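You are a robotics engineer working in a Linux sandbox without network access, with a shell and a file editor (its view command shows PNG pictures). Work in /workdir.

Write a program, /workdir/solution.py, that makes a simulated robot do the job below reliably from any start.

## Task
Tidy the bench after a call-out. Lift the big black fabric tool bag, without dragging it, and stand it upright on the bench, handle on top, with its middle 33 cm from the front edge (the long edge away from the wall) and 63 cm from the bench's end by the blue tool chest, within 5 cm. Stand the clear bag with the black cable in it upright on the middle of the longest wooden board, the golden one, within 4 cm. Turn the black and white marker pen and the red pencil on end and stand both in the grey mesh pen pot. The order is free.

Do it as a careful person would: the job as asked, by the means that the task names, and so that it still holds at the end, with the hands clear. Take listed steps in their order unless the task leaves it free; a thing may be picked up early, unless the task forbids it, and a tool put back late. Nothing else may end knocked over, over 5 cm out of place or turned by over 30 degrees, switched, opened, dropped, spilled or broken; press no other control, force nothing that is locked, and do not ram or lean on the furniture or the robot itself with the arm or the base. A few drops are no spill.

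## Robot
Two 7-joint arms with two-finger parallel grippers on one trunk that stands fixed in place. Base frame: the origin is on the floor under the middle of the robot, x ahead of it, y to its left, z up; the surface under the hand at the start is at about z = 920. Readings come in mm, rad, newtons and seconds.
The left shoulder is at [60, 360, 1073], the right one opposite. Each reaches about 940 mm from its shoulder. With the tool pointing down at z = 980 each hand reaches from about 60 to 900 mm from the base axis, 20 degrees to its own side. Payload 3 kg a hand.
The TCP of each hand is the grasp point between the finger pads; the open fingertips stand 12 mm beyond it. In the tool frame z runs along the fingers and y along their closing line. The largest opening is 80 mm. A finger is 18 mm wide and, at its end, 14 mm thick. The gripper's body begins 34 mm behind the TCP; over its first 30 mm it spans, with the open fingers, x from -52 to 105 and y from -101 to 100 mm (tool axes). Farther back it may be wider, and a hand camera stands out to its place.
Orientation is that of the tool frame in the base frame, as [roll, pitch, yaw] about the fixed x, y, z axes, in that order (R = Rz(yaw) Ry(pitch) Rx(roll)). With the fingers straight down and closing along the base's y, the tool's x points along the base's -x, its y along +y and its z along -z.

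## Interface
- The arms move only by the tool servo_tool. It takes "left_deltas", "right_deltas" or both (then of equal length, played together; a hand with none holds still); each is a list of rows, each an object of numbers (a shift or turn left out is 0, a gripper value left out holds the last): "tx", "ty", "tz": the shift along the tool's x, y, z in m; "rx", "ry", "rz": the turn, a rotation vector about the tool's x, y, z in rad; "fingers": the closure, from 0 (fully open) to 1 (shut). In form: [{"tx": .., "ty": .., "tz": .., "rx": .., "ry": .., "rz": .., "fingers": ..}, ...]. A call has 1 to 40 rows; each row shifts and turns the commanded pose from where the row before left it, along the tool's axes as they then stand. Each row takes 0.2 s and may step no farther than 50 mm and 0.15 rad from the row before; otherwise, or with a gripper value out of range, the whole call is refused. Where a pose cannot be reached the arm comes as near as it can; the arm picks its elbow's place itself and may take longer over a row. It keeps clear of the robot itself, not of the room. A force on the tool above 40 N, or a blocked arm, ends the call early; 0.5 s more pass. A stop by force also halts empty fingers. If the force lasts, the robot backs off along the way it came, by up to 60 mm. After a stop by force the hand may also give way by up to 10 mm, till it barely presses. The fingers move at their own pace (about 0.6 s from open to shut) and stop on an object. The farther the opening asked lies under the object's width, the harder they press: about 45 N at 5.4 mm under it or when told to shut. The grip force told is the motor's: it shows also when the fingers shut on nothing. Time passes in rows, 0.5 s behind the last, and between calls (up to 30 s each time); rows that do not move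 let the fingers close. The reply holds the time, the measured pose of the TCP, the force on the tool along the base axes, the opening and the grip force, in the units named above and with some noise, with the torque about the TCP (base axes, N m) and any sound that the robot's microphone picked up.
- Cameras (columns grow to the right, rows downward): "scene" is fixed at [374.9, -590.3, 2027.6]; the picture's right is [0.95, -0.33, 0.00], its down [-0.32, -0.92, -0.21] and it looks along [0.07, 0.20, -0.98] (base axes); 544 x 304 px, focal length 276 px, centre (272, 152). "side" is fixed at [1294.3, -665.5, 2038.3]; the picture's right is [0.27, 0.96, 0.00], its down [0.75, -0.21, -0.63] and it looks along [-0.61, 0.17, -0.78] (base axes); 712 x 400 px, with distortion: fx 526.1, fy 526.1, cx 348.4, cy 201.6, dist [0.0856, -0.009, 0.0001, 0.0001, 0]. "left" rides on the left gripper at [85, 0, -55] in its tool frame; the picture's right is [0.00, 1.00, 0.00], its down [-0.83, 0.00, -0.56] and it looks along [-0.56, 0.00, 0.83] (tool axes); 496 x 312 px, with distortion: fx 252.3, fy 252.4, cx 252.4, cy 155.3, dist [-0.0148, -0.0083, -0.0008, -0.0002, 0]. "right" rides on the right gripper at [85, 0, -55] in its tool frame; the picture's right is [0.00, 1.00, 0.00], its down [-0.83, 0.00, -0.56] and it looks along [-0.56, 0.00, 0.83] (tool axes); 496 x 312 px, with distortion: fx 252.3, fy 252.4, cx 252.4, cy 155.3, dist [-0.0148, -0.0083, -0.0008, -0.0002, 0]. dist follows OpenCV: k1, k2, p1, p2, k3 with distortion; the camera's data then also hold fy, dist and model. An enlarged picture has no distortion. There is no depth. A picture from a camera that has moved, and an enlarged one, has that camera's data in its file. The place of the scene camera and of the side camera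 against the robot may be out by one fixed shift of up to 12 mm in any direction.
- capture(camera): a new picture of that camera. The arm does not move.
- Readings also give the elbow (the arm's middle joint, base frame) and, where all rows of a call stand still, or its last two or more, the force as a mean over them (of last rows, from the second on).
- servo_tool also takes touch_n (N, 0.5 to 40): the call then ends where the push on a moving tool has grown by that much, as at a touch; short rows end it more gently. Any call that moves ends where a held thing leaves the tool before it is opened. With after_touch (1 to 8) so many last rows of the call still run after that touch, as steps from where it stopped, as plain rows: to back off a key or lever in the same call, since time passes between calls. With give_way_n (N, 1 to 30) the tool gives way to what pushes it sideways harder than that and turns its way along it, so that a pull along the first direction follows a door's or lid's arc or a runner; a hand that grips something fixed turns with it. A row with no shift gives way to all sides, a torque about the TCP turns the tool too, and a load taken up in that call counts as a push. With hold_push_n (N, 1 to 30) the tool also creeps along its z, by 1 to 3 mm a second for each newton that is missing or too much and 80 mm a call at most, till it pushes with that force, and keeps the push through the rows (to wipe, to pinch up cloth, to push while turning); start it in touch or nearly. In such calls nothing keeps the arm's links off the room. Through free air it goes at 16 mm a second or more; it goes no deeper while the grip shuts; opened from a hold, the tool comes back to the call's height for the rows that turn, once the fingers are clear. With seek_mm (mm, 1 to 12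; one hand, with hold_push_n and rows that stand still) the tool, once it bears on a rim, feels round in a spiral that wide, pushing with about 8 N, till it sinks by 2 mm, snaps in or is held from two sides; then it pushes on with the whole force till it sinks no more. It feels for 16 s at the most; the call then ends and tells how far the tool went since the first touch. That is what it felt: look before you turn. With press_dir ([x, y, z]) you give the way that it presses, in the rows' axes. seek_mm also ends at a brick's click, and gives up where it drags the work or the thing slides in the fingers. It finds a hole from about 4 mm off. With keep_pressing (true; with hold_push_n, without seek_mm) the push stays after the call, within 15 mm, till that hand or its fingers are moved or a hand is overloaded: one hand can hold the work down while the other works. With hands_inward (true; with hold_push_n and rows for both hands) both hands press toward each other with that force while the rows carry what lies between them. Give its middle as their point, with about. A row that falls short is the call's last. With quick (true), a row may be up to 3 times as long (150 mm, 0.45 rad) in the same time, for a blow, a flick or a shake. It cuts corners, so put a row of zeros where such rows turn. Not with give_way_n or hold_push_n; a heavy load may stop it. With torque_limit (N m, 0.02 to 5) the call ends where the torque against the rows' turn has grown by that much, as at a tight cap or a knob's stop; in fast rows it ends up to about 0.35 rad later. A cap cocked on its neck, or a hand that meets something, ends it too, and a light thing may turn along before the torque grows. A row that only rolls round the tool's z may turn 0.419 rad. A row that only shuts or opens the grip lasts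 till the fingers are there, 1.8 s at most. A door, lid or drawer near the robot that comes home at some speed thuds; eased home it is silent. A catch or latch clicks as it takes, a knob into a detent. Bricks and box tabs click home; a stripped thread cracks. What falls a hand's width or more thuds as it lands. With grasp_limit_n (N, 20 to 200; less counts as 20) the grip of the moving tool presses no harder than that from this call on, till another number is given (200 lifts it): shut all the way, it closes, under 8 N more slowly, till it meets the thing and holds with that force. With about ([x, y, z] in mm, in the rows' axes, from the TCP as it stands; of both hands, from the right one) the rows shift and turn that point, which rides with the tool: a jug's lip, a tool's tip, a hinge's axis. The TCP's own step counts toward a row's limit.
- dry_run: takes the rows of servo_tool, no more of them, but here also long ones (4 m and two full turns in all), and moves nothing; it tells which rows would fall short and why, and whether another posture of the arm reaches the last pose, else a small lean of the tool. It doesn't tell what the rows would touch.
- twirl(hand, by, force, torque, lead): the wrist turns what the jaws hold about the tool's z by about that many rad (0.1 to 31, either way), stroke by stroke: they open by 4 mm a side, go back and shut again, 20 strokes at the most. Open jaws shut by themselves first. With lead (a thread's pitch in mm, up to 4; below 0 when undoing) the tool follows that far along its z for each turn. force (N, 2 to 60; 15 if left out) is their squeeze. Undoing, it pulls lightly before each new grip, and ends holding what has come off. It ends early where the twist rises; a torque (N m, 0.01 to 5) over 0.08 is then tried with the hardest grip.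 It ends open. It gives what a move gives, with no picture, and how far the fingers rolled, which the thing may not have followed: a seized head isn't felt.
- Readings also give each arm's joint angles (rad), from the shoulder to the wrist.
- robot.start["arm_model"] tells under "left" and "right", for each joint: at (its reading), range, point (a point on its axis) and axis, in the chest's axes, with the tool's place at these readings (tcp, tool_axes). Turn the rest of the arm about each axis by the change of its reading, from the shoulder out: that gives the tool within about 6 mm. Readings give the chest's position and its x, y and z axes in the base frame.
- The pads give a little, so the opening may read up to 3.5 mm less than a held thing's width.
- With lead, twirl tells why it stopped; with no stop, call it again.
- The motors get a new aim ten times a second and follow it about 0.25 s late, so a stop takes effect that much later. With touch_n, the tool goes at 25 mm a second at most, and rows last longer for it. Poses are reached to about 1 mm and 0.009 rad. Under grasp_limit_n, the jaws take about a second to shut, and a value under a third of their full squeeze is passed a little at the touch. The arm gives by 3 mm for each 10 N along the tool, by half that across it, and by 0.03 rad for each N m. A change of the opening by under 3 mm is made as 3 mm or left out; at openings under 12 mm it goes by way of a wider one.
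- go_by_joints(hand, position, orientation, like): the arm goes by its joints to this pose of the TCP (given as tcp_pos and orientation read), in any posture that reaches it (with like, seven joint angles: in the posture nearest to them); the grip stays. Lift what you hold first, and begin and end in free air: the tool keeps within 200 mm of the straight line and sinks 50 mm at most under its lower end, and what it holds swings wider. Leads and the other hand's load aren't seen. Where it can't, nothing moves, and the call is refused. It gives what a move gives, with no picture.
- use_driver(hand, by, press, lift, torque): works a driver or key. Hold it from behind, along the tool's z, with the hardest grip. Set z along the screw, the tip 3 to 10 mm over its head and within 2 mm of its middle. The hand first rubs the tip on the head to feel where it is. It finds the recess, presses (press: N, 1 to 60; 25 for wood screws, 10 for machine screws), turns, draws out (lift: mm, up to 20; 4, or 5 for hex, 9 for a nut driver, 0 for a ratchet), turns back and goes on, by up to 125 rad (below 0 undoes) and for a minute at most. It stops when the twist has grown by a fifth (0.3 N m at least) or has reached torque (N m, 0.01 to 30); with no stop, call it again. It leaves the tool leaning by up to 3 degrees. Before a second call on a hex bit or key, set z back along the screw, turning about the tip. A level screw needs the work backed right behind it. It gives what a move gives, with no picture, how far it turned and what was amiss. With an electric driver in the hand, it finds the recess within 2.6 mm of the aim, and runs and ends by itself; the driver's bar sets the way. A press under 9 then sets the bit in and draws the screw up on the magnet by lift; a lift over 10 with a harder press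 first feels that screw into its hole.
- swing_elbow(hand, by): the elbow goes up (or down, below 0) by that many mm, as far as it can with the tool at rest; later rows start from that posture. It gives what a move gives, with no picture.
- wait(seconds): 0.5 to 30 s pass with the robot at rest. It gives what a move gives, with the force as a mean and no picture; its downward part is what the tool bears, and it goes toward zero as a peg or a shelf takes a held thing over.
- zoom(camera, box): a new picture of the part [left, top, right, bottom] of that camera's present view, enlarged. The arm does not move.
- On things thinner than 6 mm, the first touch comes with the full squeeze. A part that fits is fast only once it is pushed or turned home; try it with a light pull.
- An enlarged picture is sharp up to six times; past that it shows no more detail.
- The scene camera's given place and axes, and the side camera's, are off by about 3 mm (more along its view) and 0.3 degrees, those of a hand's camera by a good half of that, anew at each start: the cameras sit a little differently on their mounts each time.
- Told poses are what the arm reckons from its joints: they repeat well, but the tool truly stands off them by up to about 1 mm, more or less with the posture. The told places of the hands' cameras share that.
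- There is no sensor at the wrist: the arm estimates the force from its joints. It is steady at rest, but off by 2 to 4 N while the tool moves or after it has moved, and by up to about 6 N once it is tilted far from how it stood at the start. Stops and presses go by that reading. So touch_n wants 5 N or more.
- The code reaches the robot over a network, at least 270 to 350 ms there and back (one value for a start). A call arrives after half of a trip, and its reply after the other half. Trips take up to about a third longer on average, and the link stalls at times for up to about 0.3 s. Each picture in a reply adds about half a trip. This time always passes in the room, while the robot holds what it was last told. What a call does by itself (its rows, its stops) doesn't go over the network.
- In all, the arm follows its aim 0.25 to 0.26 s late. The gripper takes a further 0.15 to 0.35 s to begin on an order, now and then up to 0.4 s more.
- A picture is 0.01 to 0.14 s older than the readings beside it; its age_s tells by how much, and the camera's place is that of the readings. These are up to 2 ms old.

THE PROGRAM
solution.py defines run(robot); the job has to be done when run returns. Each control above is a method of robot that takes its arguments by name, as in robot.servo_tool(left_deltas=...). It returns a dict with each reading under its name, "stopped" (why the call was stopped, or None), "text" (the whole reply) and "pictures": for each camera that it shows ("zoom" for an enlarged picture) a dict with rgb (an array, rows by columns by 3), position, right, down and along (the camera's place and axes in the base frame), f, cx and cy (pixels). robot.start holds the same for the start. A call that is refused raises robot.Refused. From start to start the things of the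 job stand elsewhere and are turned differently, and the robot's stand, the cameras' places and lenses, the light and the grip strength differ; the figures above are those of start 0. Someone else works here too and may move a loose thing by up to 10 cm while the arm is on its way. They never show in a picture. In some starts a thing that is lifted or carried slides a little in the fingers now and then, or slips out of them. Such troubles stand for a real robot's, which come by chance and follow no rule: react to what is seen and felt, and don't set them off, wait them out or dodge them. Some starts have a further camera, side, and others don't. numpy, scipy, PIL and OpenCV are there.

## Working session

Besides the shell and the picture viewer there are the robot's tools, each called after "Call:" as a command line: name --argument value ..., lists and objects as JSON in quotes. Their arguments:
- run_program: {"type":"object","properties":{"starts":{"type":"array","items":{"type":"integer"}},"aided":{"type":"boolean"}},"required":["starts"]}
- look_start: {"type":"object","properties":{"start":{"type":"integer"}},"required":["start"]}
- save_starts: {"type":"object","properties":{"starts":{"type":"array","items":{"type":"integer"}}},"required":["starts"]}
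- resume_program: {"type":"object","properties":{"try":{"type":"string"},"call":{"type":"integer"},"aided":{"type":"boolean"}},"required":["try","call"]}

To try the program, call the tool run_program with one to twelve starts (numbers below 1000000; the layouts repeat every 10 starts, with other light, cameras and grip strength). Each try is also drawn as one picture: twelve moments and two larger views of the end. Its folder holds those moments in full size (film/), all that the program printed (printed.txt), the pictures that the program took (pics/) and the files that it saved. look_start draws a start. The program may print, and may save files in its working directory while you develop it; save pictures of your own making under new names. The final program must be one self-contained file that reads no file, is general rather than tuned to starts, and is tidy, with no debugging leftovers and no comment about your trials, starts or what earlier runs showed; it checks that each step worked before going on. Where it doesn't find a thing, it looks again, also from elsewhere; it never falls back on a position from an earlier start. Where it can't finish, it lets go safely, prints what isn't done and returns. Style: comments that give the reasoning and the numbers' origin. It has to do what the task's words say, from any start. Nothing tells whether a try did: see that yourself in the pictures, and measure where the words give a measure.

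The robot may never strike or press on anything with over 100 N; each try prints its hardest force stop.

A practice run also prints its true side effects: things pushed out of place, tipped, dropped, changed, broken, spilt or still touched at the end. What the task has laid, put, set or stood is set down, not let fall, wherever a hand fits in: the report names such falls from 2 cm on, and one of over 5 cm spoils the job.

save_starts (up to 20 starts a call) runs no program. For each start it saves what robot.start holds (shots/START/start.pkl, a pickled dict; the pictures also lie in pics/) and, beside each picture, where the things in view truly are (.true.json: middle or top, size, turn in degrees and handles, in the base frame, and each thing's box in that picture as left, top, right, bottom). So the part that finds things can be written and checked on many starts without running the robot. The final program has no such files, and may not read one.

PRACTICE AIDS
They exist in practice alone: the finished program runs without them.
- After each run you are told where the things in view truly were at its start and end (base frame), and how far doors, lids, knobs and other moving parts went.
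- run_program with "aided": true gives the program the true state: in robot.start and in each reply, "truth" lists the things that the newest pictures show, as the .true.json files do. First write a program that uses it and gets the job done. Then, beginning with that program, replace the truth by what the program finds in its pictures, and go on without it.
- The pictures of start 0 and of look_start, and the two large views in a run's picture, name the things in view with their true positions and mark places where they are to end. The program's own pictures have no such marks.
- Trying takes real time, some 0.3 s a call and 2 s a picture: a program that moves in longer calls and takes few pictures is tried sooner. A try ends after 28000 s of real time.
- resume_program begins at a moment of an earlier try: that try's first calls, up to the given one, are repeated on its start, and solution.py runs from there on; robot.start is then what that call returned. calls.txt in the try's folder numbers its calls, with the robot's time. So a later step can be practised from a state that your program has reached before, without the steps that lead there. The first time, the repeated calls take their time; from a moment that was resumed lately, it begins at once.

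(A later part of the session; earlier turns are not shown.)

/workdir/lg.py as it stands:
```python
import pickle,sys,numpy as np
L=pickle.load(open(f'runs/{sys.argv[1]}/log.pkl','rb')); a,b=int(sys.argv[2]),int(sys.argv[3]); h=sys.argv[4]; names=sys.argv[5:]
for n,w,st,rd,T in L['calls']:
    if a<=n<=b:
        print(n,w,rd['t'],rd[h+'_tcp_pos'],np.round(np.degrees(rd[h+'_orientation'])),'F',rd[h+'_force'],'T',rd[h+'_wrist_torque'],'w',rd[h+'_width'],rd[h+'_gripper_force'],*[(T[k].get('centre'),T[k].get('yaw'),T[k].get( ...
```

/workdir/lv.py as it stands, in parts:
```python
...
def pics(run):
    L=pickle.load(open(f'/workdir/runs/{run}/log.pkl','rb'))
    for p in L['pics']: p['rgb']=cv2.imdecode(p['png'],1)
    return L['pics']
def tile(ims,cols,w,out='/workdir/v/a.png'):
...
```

```bash
cd /workdir && f(){ echo "== $1"; sed -n "/begin bag/,\$p" runs/$1/full.txt | grep -vE "examine (bag|board|pot|pouch).*-> ok|glance (bag|pouch|pot) \[-?[0-9],-?[0-9]," | cut -c1-175; }; f 014_start7; f 014_start8; f 014_start14 | head -32; grep -h "moved" runs/014_start{0,2,5}/full.txt | grep -v "tilt [5-9][0-9]" | cut -c1-170
```

```text
== 014_start7
  c56 begin bag right merit 0.97 t=134
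  c61 take bag's handle right w=11.8 F=24.6
  ~ call 62 servo_tool: bag moved [34.  1.  0.] to [548.0, -289.0, 1042.0] yaw -86.0->-87.0 tilt 0 hand dist 153 t=147.2
  ! call 62 servo_tool stopped: stopped in row 14 (right hand): the force on the tool passed its limit at 40 N (the readings are from after th
Trouble: stopped in row 14 (right hand): the force on the tool passed its limit at 40 N (the readings are from after the stop); the commanded pose is now the measured one
Trouble: no way to handle the pouch was found
  c92 begin marker right merit 0.57 t=202
  c94 glance marker [-2,2,-0° s0.63]
  c96 glance marker [-1,2,-0° s0.61]
  c98 take marker right w=19.2 F=24.9
  ~ call 99 servo_tool: marker moved [77.  5. -1.] to [311.0, -649.0, 928.0] yaw 8.0->13.0 tilt 37 hand dist 135 t=225.6
  ! call 99 servo_tool stopped: stopped in row 11 (right hand): the held thing left the tool; the commanded pose is now the measured one
Trouble: it has slipped out of the fingers
  c109 examine marker guess[-77,14,-6° s0.61] -> ok [3,0,-1° s0.53] n=1
Trouble: no way to handle the pencil was found
  c115 examine pencil guess[5,-0,1° s0.73] -> ok [4,2,0° s0.73] n=1
  c117 begin bag right merit 0.98 t=260
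  c122 take bag's handle right w=11.5 F=24.8
  ~ call 127 servo_tool: bag moved [ 54.  -6. -35.] to [502.0, -91.0, 1043.0] yaw -90.0->-91.0 tilt 0 hand dist 172 t=289.6
  ! call 127 servo_tool stopped: stopped in row 3 (right hand): the held thing left the tool; the commanded pose is now the measured one
  c143 begin pouch right merit 0.96 t=321
  c148 take pouch right w=65.9 F=18.1
  ~ call 151 servo_tool: pouch moved [ 11.  10. -32.] to [610.0, -540.0, 1020.0] yaw -163.0->-162.0 tilt 0 hand dist 127 t=338.4
  ! call 151 servo_tool stopped: stopped in row 5 (right hand): the held thing left the tool; the commanded pose is now the measured one
Trouble: it has slipped out of the fingers
  c170 begin marker right merit 0.99 t=373
  c172 glance marker [-1,1,-1° s0.66]
  c174 glance marker [-1,1,-1° s0.65]
  c176 take marker right w=17.9 F=25.4
  c180 begin marker right merit 0.98 t=402
  pen in hand 0.0 0.01 0.5 0.5
  c185 glance pot [44,-41,0° s0.37]
  c188 begin marker right merit 0.99 t=417
  pen in hand 0.0 0.01 0.5 0.5
  ~ call 195 servo_tool: marker moved [-5. 11. -2.] to [226.0, -544.0, 990.0] yaw 76.0->82.0 tilt 69 hand dist 50 t=434.1
  pen_in_pot marker s0.53 err [-1.  1. -3.] true off 15
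  c208 begin pencil right merit 0.31 t=458
  c210 glance pencil [6,1,1° s0.82]
  c212 glance pencil [3,1,0° s0.79]
  c214 take pencil right w=6.1 F=25.3
  c218 begin pencil right merit 0.96 t=484
  pen in hand 20.0 0.43 0.76 0.72
  ~ call 226 servo_tool: pencil moved [ -9.   8. -14.] to [236.0, -547.0, 995.0] yaw -109.0->-113.0 tilt 55 hand dist 71 t=502.1
  pen_in_pot pencil s0.62 err [ 2. -1.  1.] true off 14
  c237 begin pouch right merit 0.97 t=523
  c242 take pouch right w=65.3 F=19.0
  ~ call 246 pouch in hand [-1.  1. 91.] -> [-1.  0. 97.] w 61.4
  c248 glance board [1,-4,0° s0.58]
Not done: []
== 014_start8
  c58 begin bag left merit 0.97 t=139
  c63 take bag's handle left w=10.8 F=39.1
  c97 begin pouch right merit 0.47 t=226
  c102 take pouch right w=64.3 F=19.1
  c112 glance board [none]
  c141 begin marker left merit 0.95 t=317
  c143 glance marker [-3,-1,0° s0.63]
  c145 glance marker [-3,0,-0° s0.59]
  c147 take marker left w=19.2 F=38.8
  c151 begin marker left merit 0.97 t=346
  pen in hand -2.0 -0.04 0.36 0.35
  ~ call 159 servo_tool: marker moved [  6. -12.  -2.] to [586.0, -73.0, 990.0] yaw -57.0->-61.0 tilt 69 hand dist 47 t=364.3
  pen_in_pot marker s0.41 err [-7.  3. -5.] true off 18
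  c178 begin pencil right merit 0.74 t=404
  c180 glance pencil [4,2,0° s0.81]
  c182 glance pencil [4,2,-0° s0.79]
  ! call 184 servo_tool stopped: stopped in row 1 (right hand): the force on the tool passed its limit at 40 N (the readings are from after the
Trouble: the fingers shut to 14 mm, which is not the pencil
  c198 examine pencil guess[5,1,-1° s0.79] -> ok [8,-0,-0° s0.70] n=1
  c205 begin pencil right merit 0.74 t=468
  c207 glance pencil [4,2,-0° s0.81]
  c209 glance pencil [5,2,0° s0.78]
  c211 take pencil right w=6.0 F=38.8
  c216 begin pencil right merit 0.98 t=495
  pen in hand -17.0 1.66 0.58 0.4
  c221 glance pot [none]
  c225 begin pencil right merit 0.98 t=515
  pen in hand -15.0 1.73 0.53 0.36
  ~ call 232 servo_tool: pencil moved [-18.  -4. -13.] to [572.0, -44.0, 996.0] yaw 140.0->148.0 tilt 77 hand dist 78 t=532.4
  pen_in_pot pencil s0.79 err [-1.  0. -0.] true off 19
Not done: []
== 014_start14
  c58 begin bag left merit 0.97 t=133
  c63 take bag's handle left w=11.8 F=22.5
  c93 begin pouch left merit 0.86 t=209
  c98 take pouch left w=64.7 F=18.4
  c106 glance board [64,-110,5° s0.34]
  ~ call 108 servo_tool: pouch moved [ 13.  -4. -29.] to [562.0, -115.0, 1021.0] yaw -2.0->-18.0 tilt 2 hand dist 116 t=244.1
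  ! call 108 servo_tool stopped: stopped in row 6 (left hand): the held thing left the tool; the commanded pose is now the measured one
Trouble: the board is no longer where it was seen
Trouble: no way to handle the marker was found
  c132 examine marker guess[2,2,2° s0.50] -> ok [-0,3,-0° s0.51] n=1
Trouble: no way to handle the pencil was found
  c141 examine pencil guess[-680,-1,24° s0.26] -> ok [-657,152,32° s0.22] n=1
  c146 begin pouch left merit 0.82 t=320
  c151 take pouch left w=65.0 F=17.9
  c159 glance board [40,-112,6° s0.35]
Trouble: the board is no longer where it was seen
  c181 begin marker left merit 0.00 t=395
  c183 glance marker [-1,3,-1° s0.55]
  c185 glance marker [0,6,3° s0.57]
  c187 take marker left w=17.1 F=22.8
  ~ call 188 servo_tool: marker moved [6. 4. 0.] to [396.0, -62.0, 930.0] yaw -75.0->-74.0 tilt 36 hand dist 163 t=417.0
  ! call 188 servo_tool stopped: stopped in row 13 (left hand): the held thing left the tool; the commanded pose is now the measured one
  ! call 188 text: ['heard: thud']
Trouble: it has slipped out of the fingers
  c200 examine marker guess[2,-5,-1° s0.57] -> ok [2,1,1° s0.52] n=1
Trouble: no way to handle the pencil was found
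  c208 examine pencil guess[-657,152,32° s0.22] -> ok [-684,118,51° s0.22] n=1
  c214 begin pouch left merit 0.82 t=470
  c219 take pouch left w=64.4 F=17.8
  c227 glance board [104,-107,5° s0.39]
Trouble: the board is no longer where it was seen
  ~ call 158 servo_tool: pencil moved [ 14. -93.   0.] to [281.0, -590.0, 924.0] yaw -64.0->-65.0 tilt 0 hand dist 60 t=354.1
  ~ call 137 servo_tool: marker moved [58. 56.  0.] to [584.0, 229.0, 929.0] yaw -61.0->-61.0 tilt 179 hand dist 91 t=308.2
  ~ call 205 servo_tool: marker moved [ -1. -10.  -2.] to [709.0, 145.0, 990.0] yaw 94.0->89.0 tilt 110 hand dist 52 t=459.3
```

```bash
cd /workdir && python lg.py 014_start6 139 145 left marker | cut -c1-230; python lg.py 014_start9 141 147 left marker | cut -c1-230; echo; python lg.py 014_start8 181 187 right pencil | cut -c1-230; echo;  python lg.py 014_start7 60 66 right bag | cut -c1-230; python lg.py 014_start7 122 129 right bag | cut -c1-230
```

```text
139 capture left 316.4 [241.2, -199.3, 1086.2] [-180.  -35.  -25.] F [2.3, 2.0, 2.2] T [-0.12, 0.39, -0.08] w 44.4 0.1 ([283.0, -219.0, 929.0], -22.0, 0, [920.0, 938.0]) 
140 servo_tool 322.7 [240.7, -199.0, 1031.2] [180. -35. -24.] F [0.4, 0.3, -2.4] T [-0.17, 0.05, -0.01] w 44.4 0.0 ([283.0, -219.0, 929.0], -22.0, 0, [920.0, 938.0]) 
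141 capture left 322.7 [240.7, -199.0, 1031.2] [180. -35. -24.] F [0.4, 0.3, -2.4] T [-0.17, 0.05, -0.01] w 44.4 0.0 ([283.0, -219.0, 929.0], -22.0, 0, [920.0, 938.0]) 
142 servo_tool 334.3 [240.7, -199.0, 1031.2] [180. -35. -24.] F [0.5, 0.3, -2.4] T [-0.15, 0.03, -0.02] w 44.4 0.0 ([283.0, -219.0, 929.0], -22.0, 0, [920.0, 938.0]) 
143 servo_tool 336.5 [240.7, -199.0, 1031.2] [180. -35. -24.] F [0.5, 0.4, -2.5] T [-0.17, 0.03, -0.01] w 0.0 27.6 ([283.0, -219.0, 929.0], -22.0, 0, [920.0, 938.0]) 
144 servo_tool 338.2 [240.7, -199.0, 1031.2] [180. -35. -24.] F [0.5, 0.4, -2.4] T [-0.19, 0.05, -0.02] w 43.8 0.1 ([283.0, -219.0, 929.0], -22.0, 0, [920.0, 938.0]) 
145 servo_tool 340.5 [240.9, -198.9, 1066.3] [180. -35. -24.] F [0.8, 1.1, -0.6] T [-0.19, 0.06, 0.05] w 43.8 0.0 ([283.0, -219.0, 929.0], -22.0, 0, [920.0, 938.0]) 
141 capture left 322.0 [243.8, -213.1, 1088.8] [180. -35. -50.] F [0.8, 0.0, -0.8] T [-0.05, 0.13, 0.02] w 43.9 0.0 ([275.0, -254.0, 929.0], 134.0, 0, [920.0, 938.0]) 
142 servo_tool 327.1 [243.8, -213.1, 1088.7] [180. -35. -50.] F [0.8, -0.1, -0.8] T [-0.04, 0.15, 0.01] w 43.9 0.1 ([275.0, -254.0, 929.0], 134.0, 0, [920.0, 938.0]) 
143 capture left 327.1 [243.8, -213.1, 1088.7] [180. -35. -50.] F [0.8, -0.1, -0.8] T [-0.04, 0.15, 0.01] w 43.9 0.1 ([275.0, -254.0, 929.0], 134.0, 0, [920.0, 938.0]) 
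144 servo_tool 339.3 [243.8, -213.1, 1088.7] [180. -35. -50.] F [0.8, 0.0, -0.8] T [-0.06, 0.14, 0.02] w 43.9 0.0 ([275.0, -254.0, 929.0], 134.0, 0, [920.0, 938.0]) 
145 servo_tool 344.6 [243.8, -213.1, 1088.7] [180. -35. -50.] F [0.8, 0.0, -0.8] T [-0.05, 0.15, 0.03] w 43.9 0.0 ([275.0, -254.0, 929.0], 134.0, 0, [920.0, 938.0]) 
146 servo_tool 346.9 [243.8, -213.1, 1088.7] [180. -35. -50.] F [0.8, 0.0, -0.9] T [-0.05, 0.14, 0.02] w 0.0 30.4 ([275.0, -254.0, 929.0], 134.0, 0, [920.0, 938.0]) 
147 servo_tool 348.4 [243.8, -213.1, 1088.7] [180. -35. -50.] F [0.8, 0.0, -0.8] T [-0.04, 0.13, 0.01] w 44.2 0.0 ([275.0, -254.0, 929.0], 134.0, 0, [920.0, 938.0]) 

181 servo_tool 414.3 [353.5, 257.2, 970.5] [-180.  -22.   52.] F [-3.1, 0.5, 3.7] T [-0.19, -0.12, 0.08] w 35.0 0.1 ([390.0, 307.0, 924.0], -129.0, 0, [920.0, 928.0]) 
182 capture right 414.3 [353.5, 257.2, 970.5] [-180.  -22.   52.] F [-3.1, 0.5, 3.7] T [-0.19, -0.12, 0.08] w 35.0 0.1 ([390.0, 307.0, 924.0], -129.0, 0, [920.0, 928.0]) 
183 servo_tool 419.2 [351.8, 258.7, 934.8] [180. -22.  51.] F [-1.8, 0.4, 3.0] T [-0.3, -0.15, -0.07] w 35.0 0.0 ([390.0, 307.0, 924.0], -129.0, 0, [920.0, 928.0]) 
184 servo_tool 420.5 [352.1, 258.2, 934.7] [-180.  -22.   51.] F [-1.7, -0.2, 2.7] T [-0.03, -0.12, 0.0] w 14.2 0.0 ([391.0, 307.0, 924.0], -128.0, 1, [920.0, 928.0]) STOP
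185 servo_tool 422.0 [352.1, 258.0, 934.7] [-180.  -22.   51.] F [-1.6, -0.2, 1.1] T [0.07, -0.07, -0.01] w 34.1 0.0 ([391.0, 307.0, 924.0], -128.0, 0, [920.0, 928.0]) 
186 servo_tool 424.5 [352.9, 257.6, 969.6] [-180.  -22.   51.] F [-1.3, -1.1, -1.5] T [-0.06, -0.14, -0.07] w 34.1 0.0 ([391.0, 307.0, 924.0], -128.0, 0, [920.0, 928.0]) 
187 servo_tool 427.0 [352.1, 258.6, 1054.9] [-180.  -22.   51.] F [-1.2, -0.5, 0.7] T [0.0, -0.07, -0.02] w 34.1 0.1 ([391.0, 307.0, 924.0], -128.0, 0, [920.0, 928.0]) 

60 servo_tool 141.6 [571.4, -287.5, 1155.5] [180.  -0. -86.] F [1.2, 1.1, 2.9] T [-0.09, 0.14, 0.09] w 44.2 0.0 ([513.0, -290.0, 1042.0], -86.0, 0, [920.0, 1165.0]) 
61 servo_tool 143.6 [572.0, -286.6, 1154.8] [180.  -0. -86.] F [4.4, 1.5, 0.7] T [0.08, 0.2, -0.05] w 11.8 24.6 ([514.0, -290.0, 1042.0], -86.0, 0, [920.0, 1165.0]) 
62 servo_tool 147.2 [540.6, -288.7, 1194.6] [-165.   -0.  -86.] F [1.4, -0.2, 0.0] T [0.0, 0.21, -0.14] w 16.6 0.0 ([548.0, -289.0, 1042.0], -87.0, 0, [920.0, 1165.0]) STOP
63 servo_tool 148.9 [541.6, -289.3, 1185.9] [-165.   -0.  -86.] F [0.9, -0.1, 1.9] T [-0.06, 0.15, -0.04] w 54.4 0.0 ([548.0, -289.0, 1042.0], -87.0, 0, [920.0, 1165.0]) 
64 servo_tool 151.2 [533.7, -288.5, 1220.2] [-165.   -0.  -86.] F [1.1, 0.3, -1.3] T [-0.09, 0.14, -0.09] w 54.4 0.0 ([548.0, -289.0, 1042.0], -87.0, 0, [920.0, 1165.0]) 
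65 servo_tool 152.9 [522.6, -289.7, 1262.5] [-165.   -0.  -86.] F [0.8, 1.6, -0.8] T [-0.15, 0.08, -0.17] w 54.4 0.1 ([548.0, -289.0, 1042.0], -87.0, 0, [920.0, 1165.0]) 
66 servo_tool 154.3 [522.5, -289.4, 1262.5] [-165.   -0.  -86.] F [1.0, 1.6, -0.4] T [-0.17, 0.1, -0.18] w 80.0 0.0 ([548.0, -289.0, 1042.0], -87.0, 0, [920.0, 1165.0]) 
122 servo_tool 270.6 [606.3, -288.1, 1153.9] [-180.   -0.  -87.] F [1.3, -0.3, 2.6] T [-0.09, 0.01, -0.14] w 11.5 24.8 ([548.0, -289.0, 1042.0], -87.0, 0, [920.0, 1165.0]) 
123 servo_tool 277.1 [569.3, -289.8, 1223.0] [-162.    0.  -86.] F [0.6, -0.3, -24.0] T [-0.08, 0.1, -0.2] w 10.9 25.1 ([554.0, -288.0, 1091.0], -86.0, 20, [932.0, 1250.0]) 
124 wait 278.5 [568.9, -289.4, 1223.2] [-162.    0.  -86.] F [0.8, -0.5, -24.1] T [-0.04, 0.12, -0.17] w 10.9 25.1 ([554.0, -288.0, 1091.0], -86.0, 20, [933.0, 1250.0]) 
125 servo_tool 285.4 [462.4, -86.2, 1223.1] [-162.   -0.  -90.] F [0.2, -0.7, -24.2] T [-0.25, 0.02, -0.08] w 10.9 24.9 ([446.0, -84.0, 1091.0], -90.0, 19, [933.0, 1249.0]) 
126 servo_tool 287.8 [462.3, -85.9, 1215.4] [-162.   -0.  -90.] F [0.9, -0.1, -23.6] T [-0.2, 0.24, 0.0] w 10.9 25.2 ([448.0, -85.0, 1078.0], -90.0, 19, [919.0, 1238.0]) STOP
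127 servo_tool 289.6 [471.2, -85.9, 1211.8] [-163.    0.  -90.] F [1.7, 0.4, 2.0] T [-0.07, 0.29, -0.08] w 0.0 17.7 ([502.0, -91.0, 1043.0], -91.0, 0, [920.0, 1165.0]) STOP
128 servo_tool 291.8 [471.6, -86.4, 1211.3] [-163.    0.  -90.] F [0.7, -0.8, 1.9] T [0.05, 0.18, -0.02] w 53.8 0.0 ([502.0, -91.0, 1042.0], -91.0, 0, [920.0, 1165.0]) 
129 servo_tool 294.3 [461.3, -86.2, 1244.4] [-163.    0.  -90.] F [0.7, 0.2, -0.6] T [-0.14, 0.05, -0.2] w 53.8 0.1 ([502.0, -91.0, 1042.0], -91.0, 0, [920.0, 1165.0]) 
```

```bash
cd /workdir && python lg.py 014_start3 133 141 left marker | cut -c1-230;python lg.py 014_start3 194 196 left marker | cut -c1-230; echo; python lg.py 014_start7 97 100 right marker | cut -c1-230; python lv.py 014_start6 4 372 1.0 141 && cp v/a.png v/b1.png && python - <<'E'
from lv import *
ims=[]
for run,calls in (('014_start6',[141]),('014_start9',[143]),('014_start8',[182,217]),('014_start3',[139]),('014_start14',[106,141]),('014_start7',[185])):
    for p in pics(run):
        if p['call'] in calls: ims.append((p['rgb'],f"{run[-7:]} {p['call']} {p['tag']}"))
tile(ims,4,372)
E
```

```text
133 servo_tool 299.4 [341.9, 98.9, 936.8] [-180.  -35.   38.] F [-0.4, 0.7, 0.2] T [-0.02, -0.11, 0.36] w 44.0 0.0 ([379.0, 126.0, 929.0], -143.0, 0, [920.0, 938.0]) 
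134 servo_tool 301.0 [342.0, 98.8, 936.9] [-180.  -35.   38.] F [-0.9, 1.0, 0.6] T [0.04, -0.14, 0.4] w 19.3 30.2 ([378.0, 127.0, 929.0], -142.0, 1, [920.0, 938.0]) 
135 servo_tool 304.5 [342.0, 99.0, 1085.4] [180. -35.  38.] F [-0.6, 0.1, -0.6] T [0.14, -0.17, 0.04] w 19.3 29.8 ([378.0, 127.0, 1078.0], -143.0, 1, [1068.0, 1087.0]) 
136 go_by_joints 306.9 [426.2, 240.2, 1208.0] [180.  -0.  90.] F [0.0, 0.1, -0.7] T [0.1, -0.06, 0.04] w 19.3 29.9 ([426.0, 274.0, 1176.0], -90.0, 35, [1129.0, 1222.0]) 
137 servo_tool 307.9 [425.4, 239.7, 1207.9] [180.   0.  90.] F [0.2, 0.1, 0.8] T [0.04, 0.15, -0.04] w 19.3 29.7 ([425.0, 273.0, 1175.0], -90.0, 35, [1129.0, 1222.0]) 
138 capture left 307.9 [425.4, 239.7, 1207.9] [180.   0.  90.] F [0.2, 0.1, 0.8] T [0.04, 0.15, -0.04] w 19.3 29.7 ([425.0, 273.0, 1175.0], -90.0, 35, [1129.0, 1222.0]) 
139 capture left 307.9 [425.4, 239.7, 1207.9] [180.   0.  90.] F [0.2, 0.1, 0.8] T [0.04, 0.15, -0.04] w 19.3 29.7 ([425.0, 273.0, 1175.0], -90.0, 35, [1129.0, 1222.0]) 
140 servo_tool 310.8 [451.8, 221.5, 1200.9] [180.  16.  90.] F [1.3, 0.3, 0.2] T [-0.1, 0.08, 0.0] w 0.0 20.3 ([446.0, 236.0, 929.0], -90.0, 18, [918.0, 941.0]) STOP
141 servo_tool 312.2 [451.8, 221.8, 1200.9] [180.  16.  90.] F [1.8, 0.1, 0.9] T [-0.12, 0.09, 0.06] w 44.0 0.0 ([446.0, 236.0, 929.0], -90.0, 18, [918.0, 941.0]) 
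194 servo_tool 431.2 [448.2, 282.5, 941.4] [-168.  -34.  -99.] F [0.5, 0.5, 2.4] T [0.07, -0.15, 0.26] w 43.8 0.1 ([446.0, 236.0, 929.0], -90.0, 18, [918.0, 941.0]) 
195 servo_tool 432.8 [448.2, 282.5, 941.4] [-168.  -34.  -99.] F [0.4, 0.6, 2.1] T [0.09, -0.1, 0.22] w 15.3 30.1 ([447.0, 236.0, 929.0], -93.0, 19, [918.0, 941.0]) 
196 servo_tool 434.8 [448.9, 281.4, 1017.9] [-168.  -34. -100.] F [-1.3, -0.7, -0.3] T [-0.01, -0.06, 0.05] w 0.0 22.1 ([455.0, 247.0, 930.0], -93.0, 36, [916.0, 943.0]) STOP

97 servo_tool 220.8 [279.4, -647.0, 935.6] [ 180.  -35. -173.] F [1.6, 0.3, 2.6] T [-0.15, -0.01, 0.17] w 44.2 0.1 ([234.0, -655.0, 929.0], 7.0, 0, [920.0, 938.0]) 
98 servo_tool 222.7 [279.5, -646.9, 936.0] [ 180.  -35. -173.] F [1.3, 0.5, 2.4] T [-0.18, -0.01, 0.17] w 19.2 24.9 ([234.0, -654.0, 929.0], 8.0, 0, [920.0, 938.0]) 
99 servo_tool 225.6 [278.5, -647.1, 1058.8] [ 180.  -35. -173.] F [1.8, -1.1, -0.8] T [-0.03, 0.23, -0.12] w 0.0 20.1 ([311.0, -649.0, 928.0], 13.0, 37, [915.0, 942.0]) STOP
100 servo_tool 227.2 [278.6, -647.1, 1058.9] [ 180.  -35. -173.] F [1.7, 0.0, -0.6] T [-0.13, 0.21, -0.05] w 43.8 0.0 ([311.0, -649.0, 928.0], 13.0, 36, [915.0, 942.0]) 
```

```bash
cd /workdir; ls; wc -l src/*; cat src/00_head.py src/05_measures.py src/10_geometry.py src/15_places.py src/20_arm.py
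```

```text
build.py
dev
ds.py
exp.py
fitshape.py
fitshape2.py
geo.py
lg.py
lib0.py
lv.py
mont.py
offline.py
pics
runs
shots
solution.py
src
src_ctx3
start0
summ.py
t1.py
t10.py
t11.py
t12.py
t13.py
t14.py
t15.py
t16.py
t17.py
t18.py
t19.py
t2.py
t20.py
t3.py
t4.py
t5.py
t6.py
t7.py
t8.py
tile.py
v
    8 src/00_head.py
   26 src/05_measures.py
  108 src/10_geometry.py
   35 src/15_places.py
   77 src/20_arm.py
  246 src/30_motion.py
  107 src/40_pictures.py
  262 src/45_finding.py
  272 src/60_plans.py
   34 src/65_views.py
  135 src/68_eyes.py
  262 src/70_job.py
 1572 total
from contextlib import suppress
from copy import copy
from dataclasses import dataclass
from itertools import product

import cv2
import numpy as np
from scipy.spatial.transform import Rotation
HANDS = ("left", "right")
BENCH_Z = 920.0
POLE = np.array([-152.0, 0.0, 0.0])       # the camera pole between the arms, 50 mm thick
CAMERA_IN_TOOL = np.array([85.0, 0.0, -55.0])
CAMERA_SLANT = np.arctan2(0.56, 0.83)     # a hand's camera looks this far off the tool's z, towards -x
FULL_OPENING = 80.0
PAD_REACH, PAD_HALF_WIDTH = 12.0, 9.0     # a pad's far corners, from the TCP

# The task's figures.
BAG_FROM_FRONT, BAG_FROM_END = 330.0, 630.0
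BAG_TOLERANCE, POUCH_TOLERANCE = 50.0, 40.0

# The things' sizes, measured in pictures. A thing's frame lies under its middle, with x along it.
BAG_HALF = (135.0, 128.0)
BAG_BODY_HEIGHT, BAG_HEIGHT = 215.0, 245.0
BAG_MIDDLE = np.array([0.0, 0.0, 122.0])
HANDLE = np.array([0.0, 58.5, 235.0])     # the middle of the handle's bar, which runs along x
HANDLE_THICKNESS = 12.0
BAG_PIVOT = np.array([0.0, -100.0, 0.0])  # on the bottom edge that is farthest from the handle
BAG_HANG = np.radians(18)                 # the handle is off the middle, so the bag hangs this aslant
BAG_WEIGHT = 25.0
POUCH_HALF, POUCH_HEIGHT = (52.0, 42.0), 200.0
POUCH_PINCH_HEIGHT = 179.0                # it is a wedge, 65 mm thick here and 76 mm thick 18 mm lower
BOARD_HALF, BOARD_HEIGHT = (150.0, 70.0), 18.0
POT_RADIUS, POT_HEIGHT, POT_FLOOR = 40.0, 98.0, 5.0
PENS = {"marker": (135.0, 9.0), "pencil": (172.0, 4.0)}     # length, radius
UP = np.array([0.0, 0.0, 1.0])


def unit(v):
    v = np.asarray(v, float)
    return v / np.linalg.norm(v, axis=-1, keepdims=True)


def heading(yaw):
    """The level unit vector that points along yaw."""
    return np.stack([np.cos(yaw), np.sin(yaw), np.zeros_like(yaw, float)], -1)


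def bearing(v):
    return float(np.arctan2(v[1], v[0]))


def wrap(angle, period=2 * np.pi):
    return (angle + period / 2) % period - period / 2


def level(v):
    """The part of v that lies in the bench's plane."""
    return np.asarray(v, float) * [1.0, 1.0, 0.0]


def gap(a, b):
    """The distance of two points as seen from above."""
    return float(np.linalg.norm(level(a) - level(b)))


def pose(position, z, x):
    """The 4 x 4 frame at position with this z axis, and an x axis as near to x as can be."""
    z = unit(z)
    x = unit(x - z * np.dot(z, x))
    frame = np.eye(4)
    frame[:3] = np.column_stack([x, np.cross(z, x), z, position])
    return frame


def upright(position, yaw):
    return pose(position, UP, heading(yaw))


def shifted(frame, by):
    frame = frame.copy()
    frame[..., :3, 3] += by
    return frame


def turned(frame, axis, angle, about):
    """The frame, turned about the line that runs along axis through the point about."""
    move = np.eye(4)
    move[:3, :3] = Rotation.from_rotvec(unit(axis) * angle).as_matrix()
    move[:3, 3] = about - move[:3, :3] @ about
    return move @ frame


def carried(frame, points):
    """Points given in frames (..., 4, 4), in the base frame: (..., number of points, 3)."""
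    return np.asarray(points, float) @ np.swapaxes(frame[..., :3, :3], -1, -2) + frame[..., None, :3, 3]


def turn_between(a, b):
    """The rotation vector, in a's own axes, that takes frames a to frames b."""
    change = np.swapaxes(a[..., :3, :3], -1, -2) @ b[..., :3, :3]
    return Rotation.from_matrix(change.reshape(-1, 3, 3)).as_rotvec().reshape(change.shape[:-1])


def between(a, b, step, turn):
    """Evenly spaced frames from a (left out) to b, at most step mm and turn rad apart."""
    spin, shift = turn_between(a, b), b[..., :3, 3] - a[..., :3, 3]
    count = int(np.ceil(max(np.linalg.norm(shift, axis=-1).max() / step,
                            np.linalg.norm(spin, axis=-1).max() / turn, 1e-6)))
    frames = []
    for share in np.arange(1, count + 1) / count:
        frame = shifted(a, shift * share)
        part = Rotation.from_rotvec(spin.reshape(-1, 3) * share).as_matrix()
        frame[..., :3, :3] = a[..., :3, :3] @ part.reshape(a[..., :3, :3].shape)
        frames.append(frame)
    return frames


@dataclass
class Block:
    """Room that something takes up: a prism that stands on the bench, with rounded corners."""
    middle: np.ndarray
    yaw: float
    half: tuple
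    top: float
    rounding: float = 0.0

    def distance(self, points):
        offset = points - self.middle
        along = np.abs(offset @ heading(self.yaw)) - self.half[0]
        across = np.abs(offset @ heading(self.yaw + np.pi / 2)) - self.half[1]
        aside = (np.hypot(np.maximum(along, 0), np.maximum(across, 0))
                 + np.minimum(np.maximum(along, across), 0) - self.rounding)
        above = points[..., 2] - self.top
        return np.hypot(np.maximum(aside, 0), np.maximum(above, 0)) + np.minimum(np.maximum(aside, above), 0)


def clearance(centres, radii, blocks):
    """The least room between balls (..., number, 3) and the blocks."""
    room = np.full(centres.shape[:-2], np.inf)
    for block in blocks:
        room = np.minimum(room, (block.distance(centres) - radii).min(-1))
    return room
@dataclass
class Place:
    """Where a thing is: the point under its middle, and the way that its x axis points."""
    foot: np.ndarray
    yaw: float = 0.0
    score: float = 1.0

    @property
    def frame(self):
        return upright(self.foot, self.yaw)

    @property
    def surroundings(self):
        """Where the thing may be after someone has moved it."""
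        return Block(self.foot, 0.0, (130, 130), BENCH_Z + BAG_HEIGHT)


@dataclass
class Bench:
    corner: np.ndarray      # where the front edge meets the end by the tool chest
    inward: np.ndarray      # from the front edge towards the wall
    along: np.ndarray       # from that end along the bench

    def point(self, from_front, from_end):
        return self.corner + from_front * self.inward + from_end * self.along

    def depth(self, points):
        return (points - self.corner) @ self.inward

    @property
    def work_area(self):
        """The bench's free wing, up to the clutter along the wall."""
        return Block(self.point(380, 750), bearing(self.inward), (390, 750), BENCH_Z + BAG_HEIGHT)


def hand_balls(opening):
    """Balls (x, y, z, radius; tool frame) that cover the hand, as measured in its pictures."""
    balls = [(0, y, z, 22) for y in range(-81, 82, 27) for z in (-54, -78, -100)]   # palm
    balls += [(-36, 0, -62, 27), (93, 0, -66, 23), (55, 0, -85, 14)]               # box, camera, stalk
    balls += [(0, y, -128, 28) for y in (-65, 65)] + [(0, 0, z, 48) for z in (-140, -190, -245)]
    balls += [(0, side * (opening / 2 + 15), -22, 13) for side in (-1, 1)]          # fingers
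    balls += [(0, side * (opening / 2 + 7), 2, 11) for side in (-1, 1)]
    return np.array(balls, float)


class Arm:
    """One arm's kinematics from robot.start["arm_model"]; every method takes many postures at once."""

    LINK_RADII = np.array([70, 70, 68, 68, 68, 65, 62, 55, 55], float)
    LEAST_BEND = 0.62      # the arm is stretched straight at an elbow reading of 0.47 rad

    def __init__(self, model, chest):
        self.at = np.array(model["at"])
        self.low, self.high = np.array(model["range"]).T
        self.low[3] = self.LEAST_BEND - 0.05
        self.points = carried(chest, model["point"])
        self.axes = unit(model["axis"]) @ chest[:3, :3].T
        x, _, z = np.array(model["tool_axes"]) @ chest[:3, :3].T
        self.tool = pose(carried(chest, [model["tcp"]])[0], z, x)
        self.shoulder = self.points[0]
        self.skews = np.cross(np.eye(3), self.axes[:, None, :])
        # Seeds for the inverse: the start posture with the shoulder, upper arm and wrist turned about.
        random = np.random.default_rng(0)
        self.seeds = self.at + random.uniform(-1, 1, (8, 7)) * [1.0, 0.3, 1.3, 0.3, 1.3, 0.5, 0.0]
        self.seeds[:, 6] = (self.low[6] + self.high[6]) / 2 + np.resize([-1.7, 1.7], 8)

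    def forward(self, q):
        """The joints' points and axes, and the tool's frame."""
        spin, shift = np.tile(np.eye(3), (len(q), 1, 1)), np.zeros((len(q), 3))
        points, axes = np.empty((2, len(q), 7, 3))
        for joint, skew in enumerate(self.skews):
            points[:, joint] = spin @ self.points[joint] + shift
            axes[:, joint] = spin @ self.axes[joint]
            angle = (q[:, joint] - self.at[joint])[:, None, None]
            spin = spin @ (np.eye(3) + np.sin(angle) * skew + (1 - np.cos(angle)) * (skew @ skew))
            shift = points[:, joint] - spin @ self.points[joint]
        tool = np.tile(np.eye(4), (len(q), 1, 1))
        tool[:, :3] = spin @ self.tool[:3]
        tool[:, :3, 3] += shift
        return points, axes, tool

    def solve(self, q, goals, rounds, centring=0.0):
        """Damped least squares from q towards the goal frames: the postures, and which got there."""
        scale = 300.0       # mm of shift that weigh as much as one rad of turn
        for done in range(rounds + 1):
            points, axes, tool = self.forward(q)
            spin = (tool[:, :3, :3] @ turn_between(tool, goals)[..., None])[..., 0]
            error = np.hstack([(goals - tool)[:, :3, 3] / scale, spin])
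            if done == rounds:
                return q, np.linalg.norm(error, axis=1) < 0.006
            jacobian = np.concatenate([np.cross(axes, tool[:, None, :3, 3] - points) / scale, axes], 2)
            off_centre = (2 * q - self.low - self.high) / (self.high - self.low)
            drift = -centring * off_centre ** 3 * (done < rounds - 4)
            missing = error - np.einsum("nji,nj->ni", jacobian, drift)
            square = np.swapaxes(jacobian, 1, 2) @ jacobian + 1e-3 * np.eye(6)
            step = drift + (jacobian @ np.linalg.solve(square, missing[..., None]))[..., 0]
            step /= np.maximum(np.abs(step).max(1, keepdims=True) / 0.5, 1)
            q = np.clip(q + step, self.low, self.high)

    def slack(self, q):
        """How far the joint that is nearest to its stop can still turn."""
        return np.minimum(q - self.low, self.high - q).min(-1)

    def links(self, q):
        """The centres of balls (LINK_RADII) that cover the arm from shoulder to wrist, and the tool's frame."""
        points, axes, tool = self.forward(q)
        shoulder, upper, elbow, wrist = (points[:, joint] for joint in (1, 2, 3, 4))
        forearm = wrist - elbow
        centres = [shoulder, (shoulder + upper) / 2, elbow + 40 * axes[:, 3], elbow - 40 * axes[:, 3],
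                   elbow + forearm * 0.35, elbow + forearm * 0.7, wrist,
                   wrist + 65 * axes[:, 5], wrist - 65 * axes[:, 5]]
        return np.stack(centres, 1), tool
```

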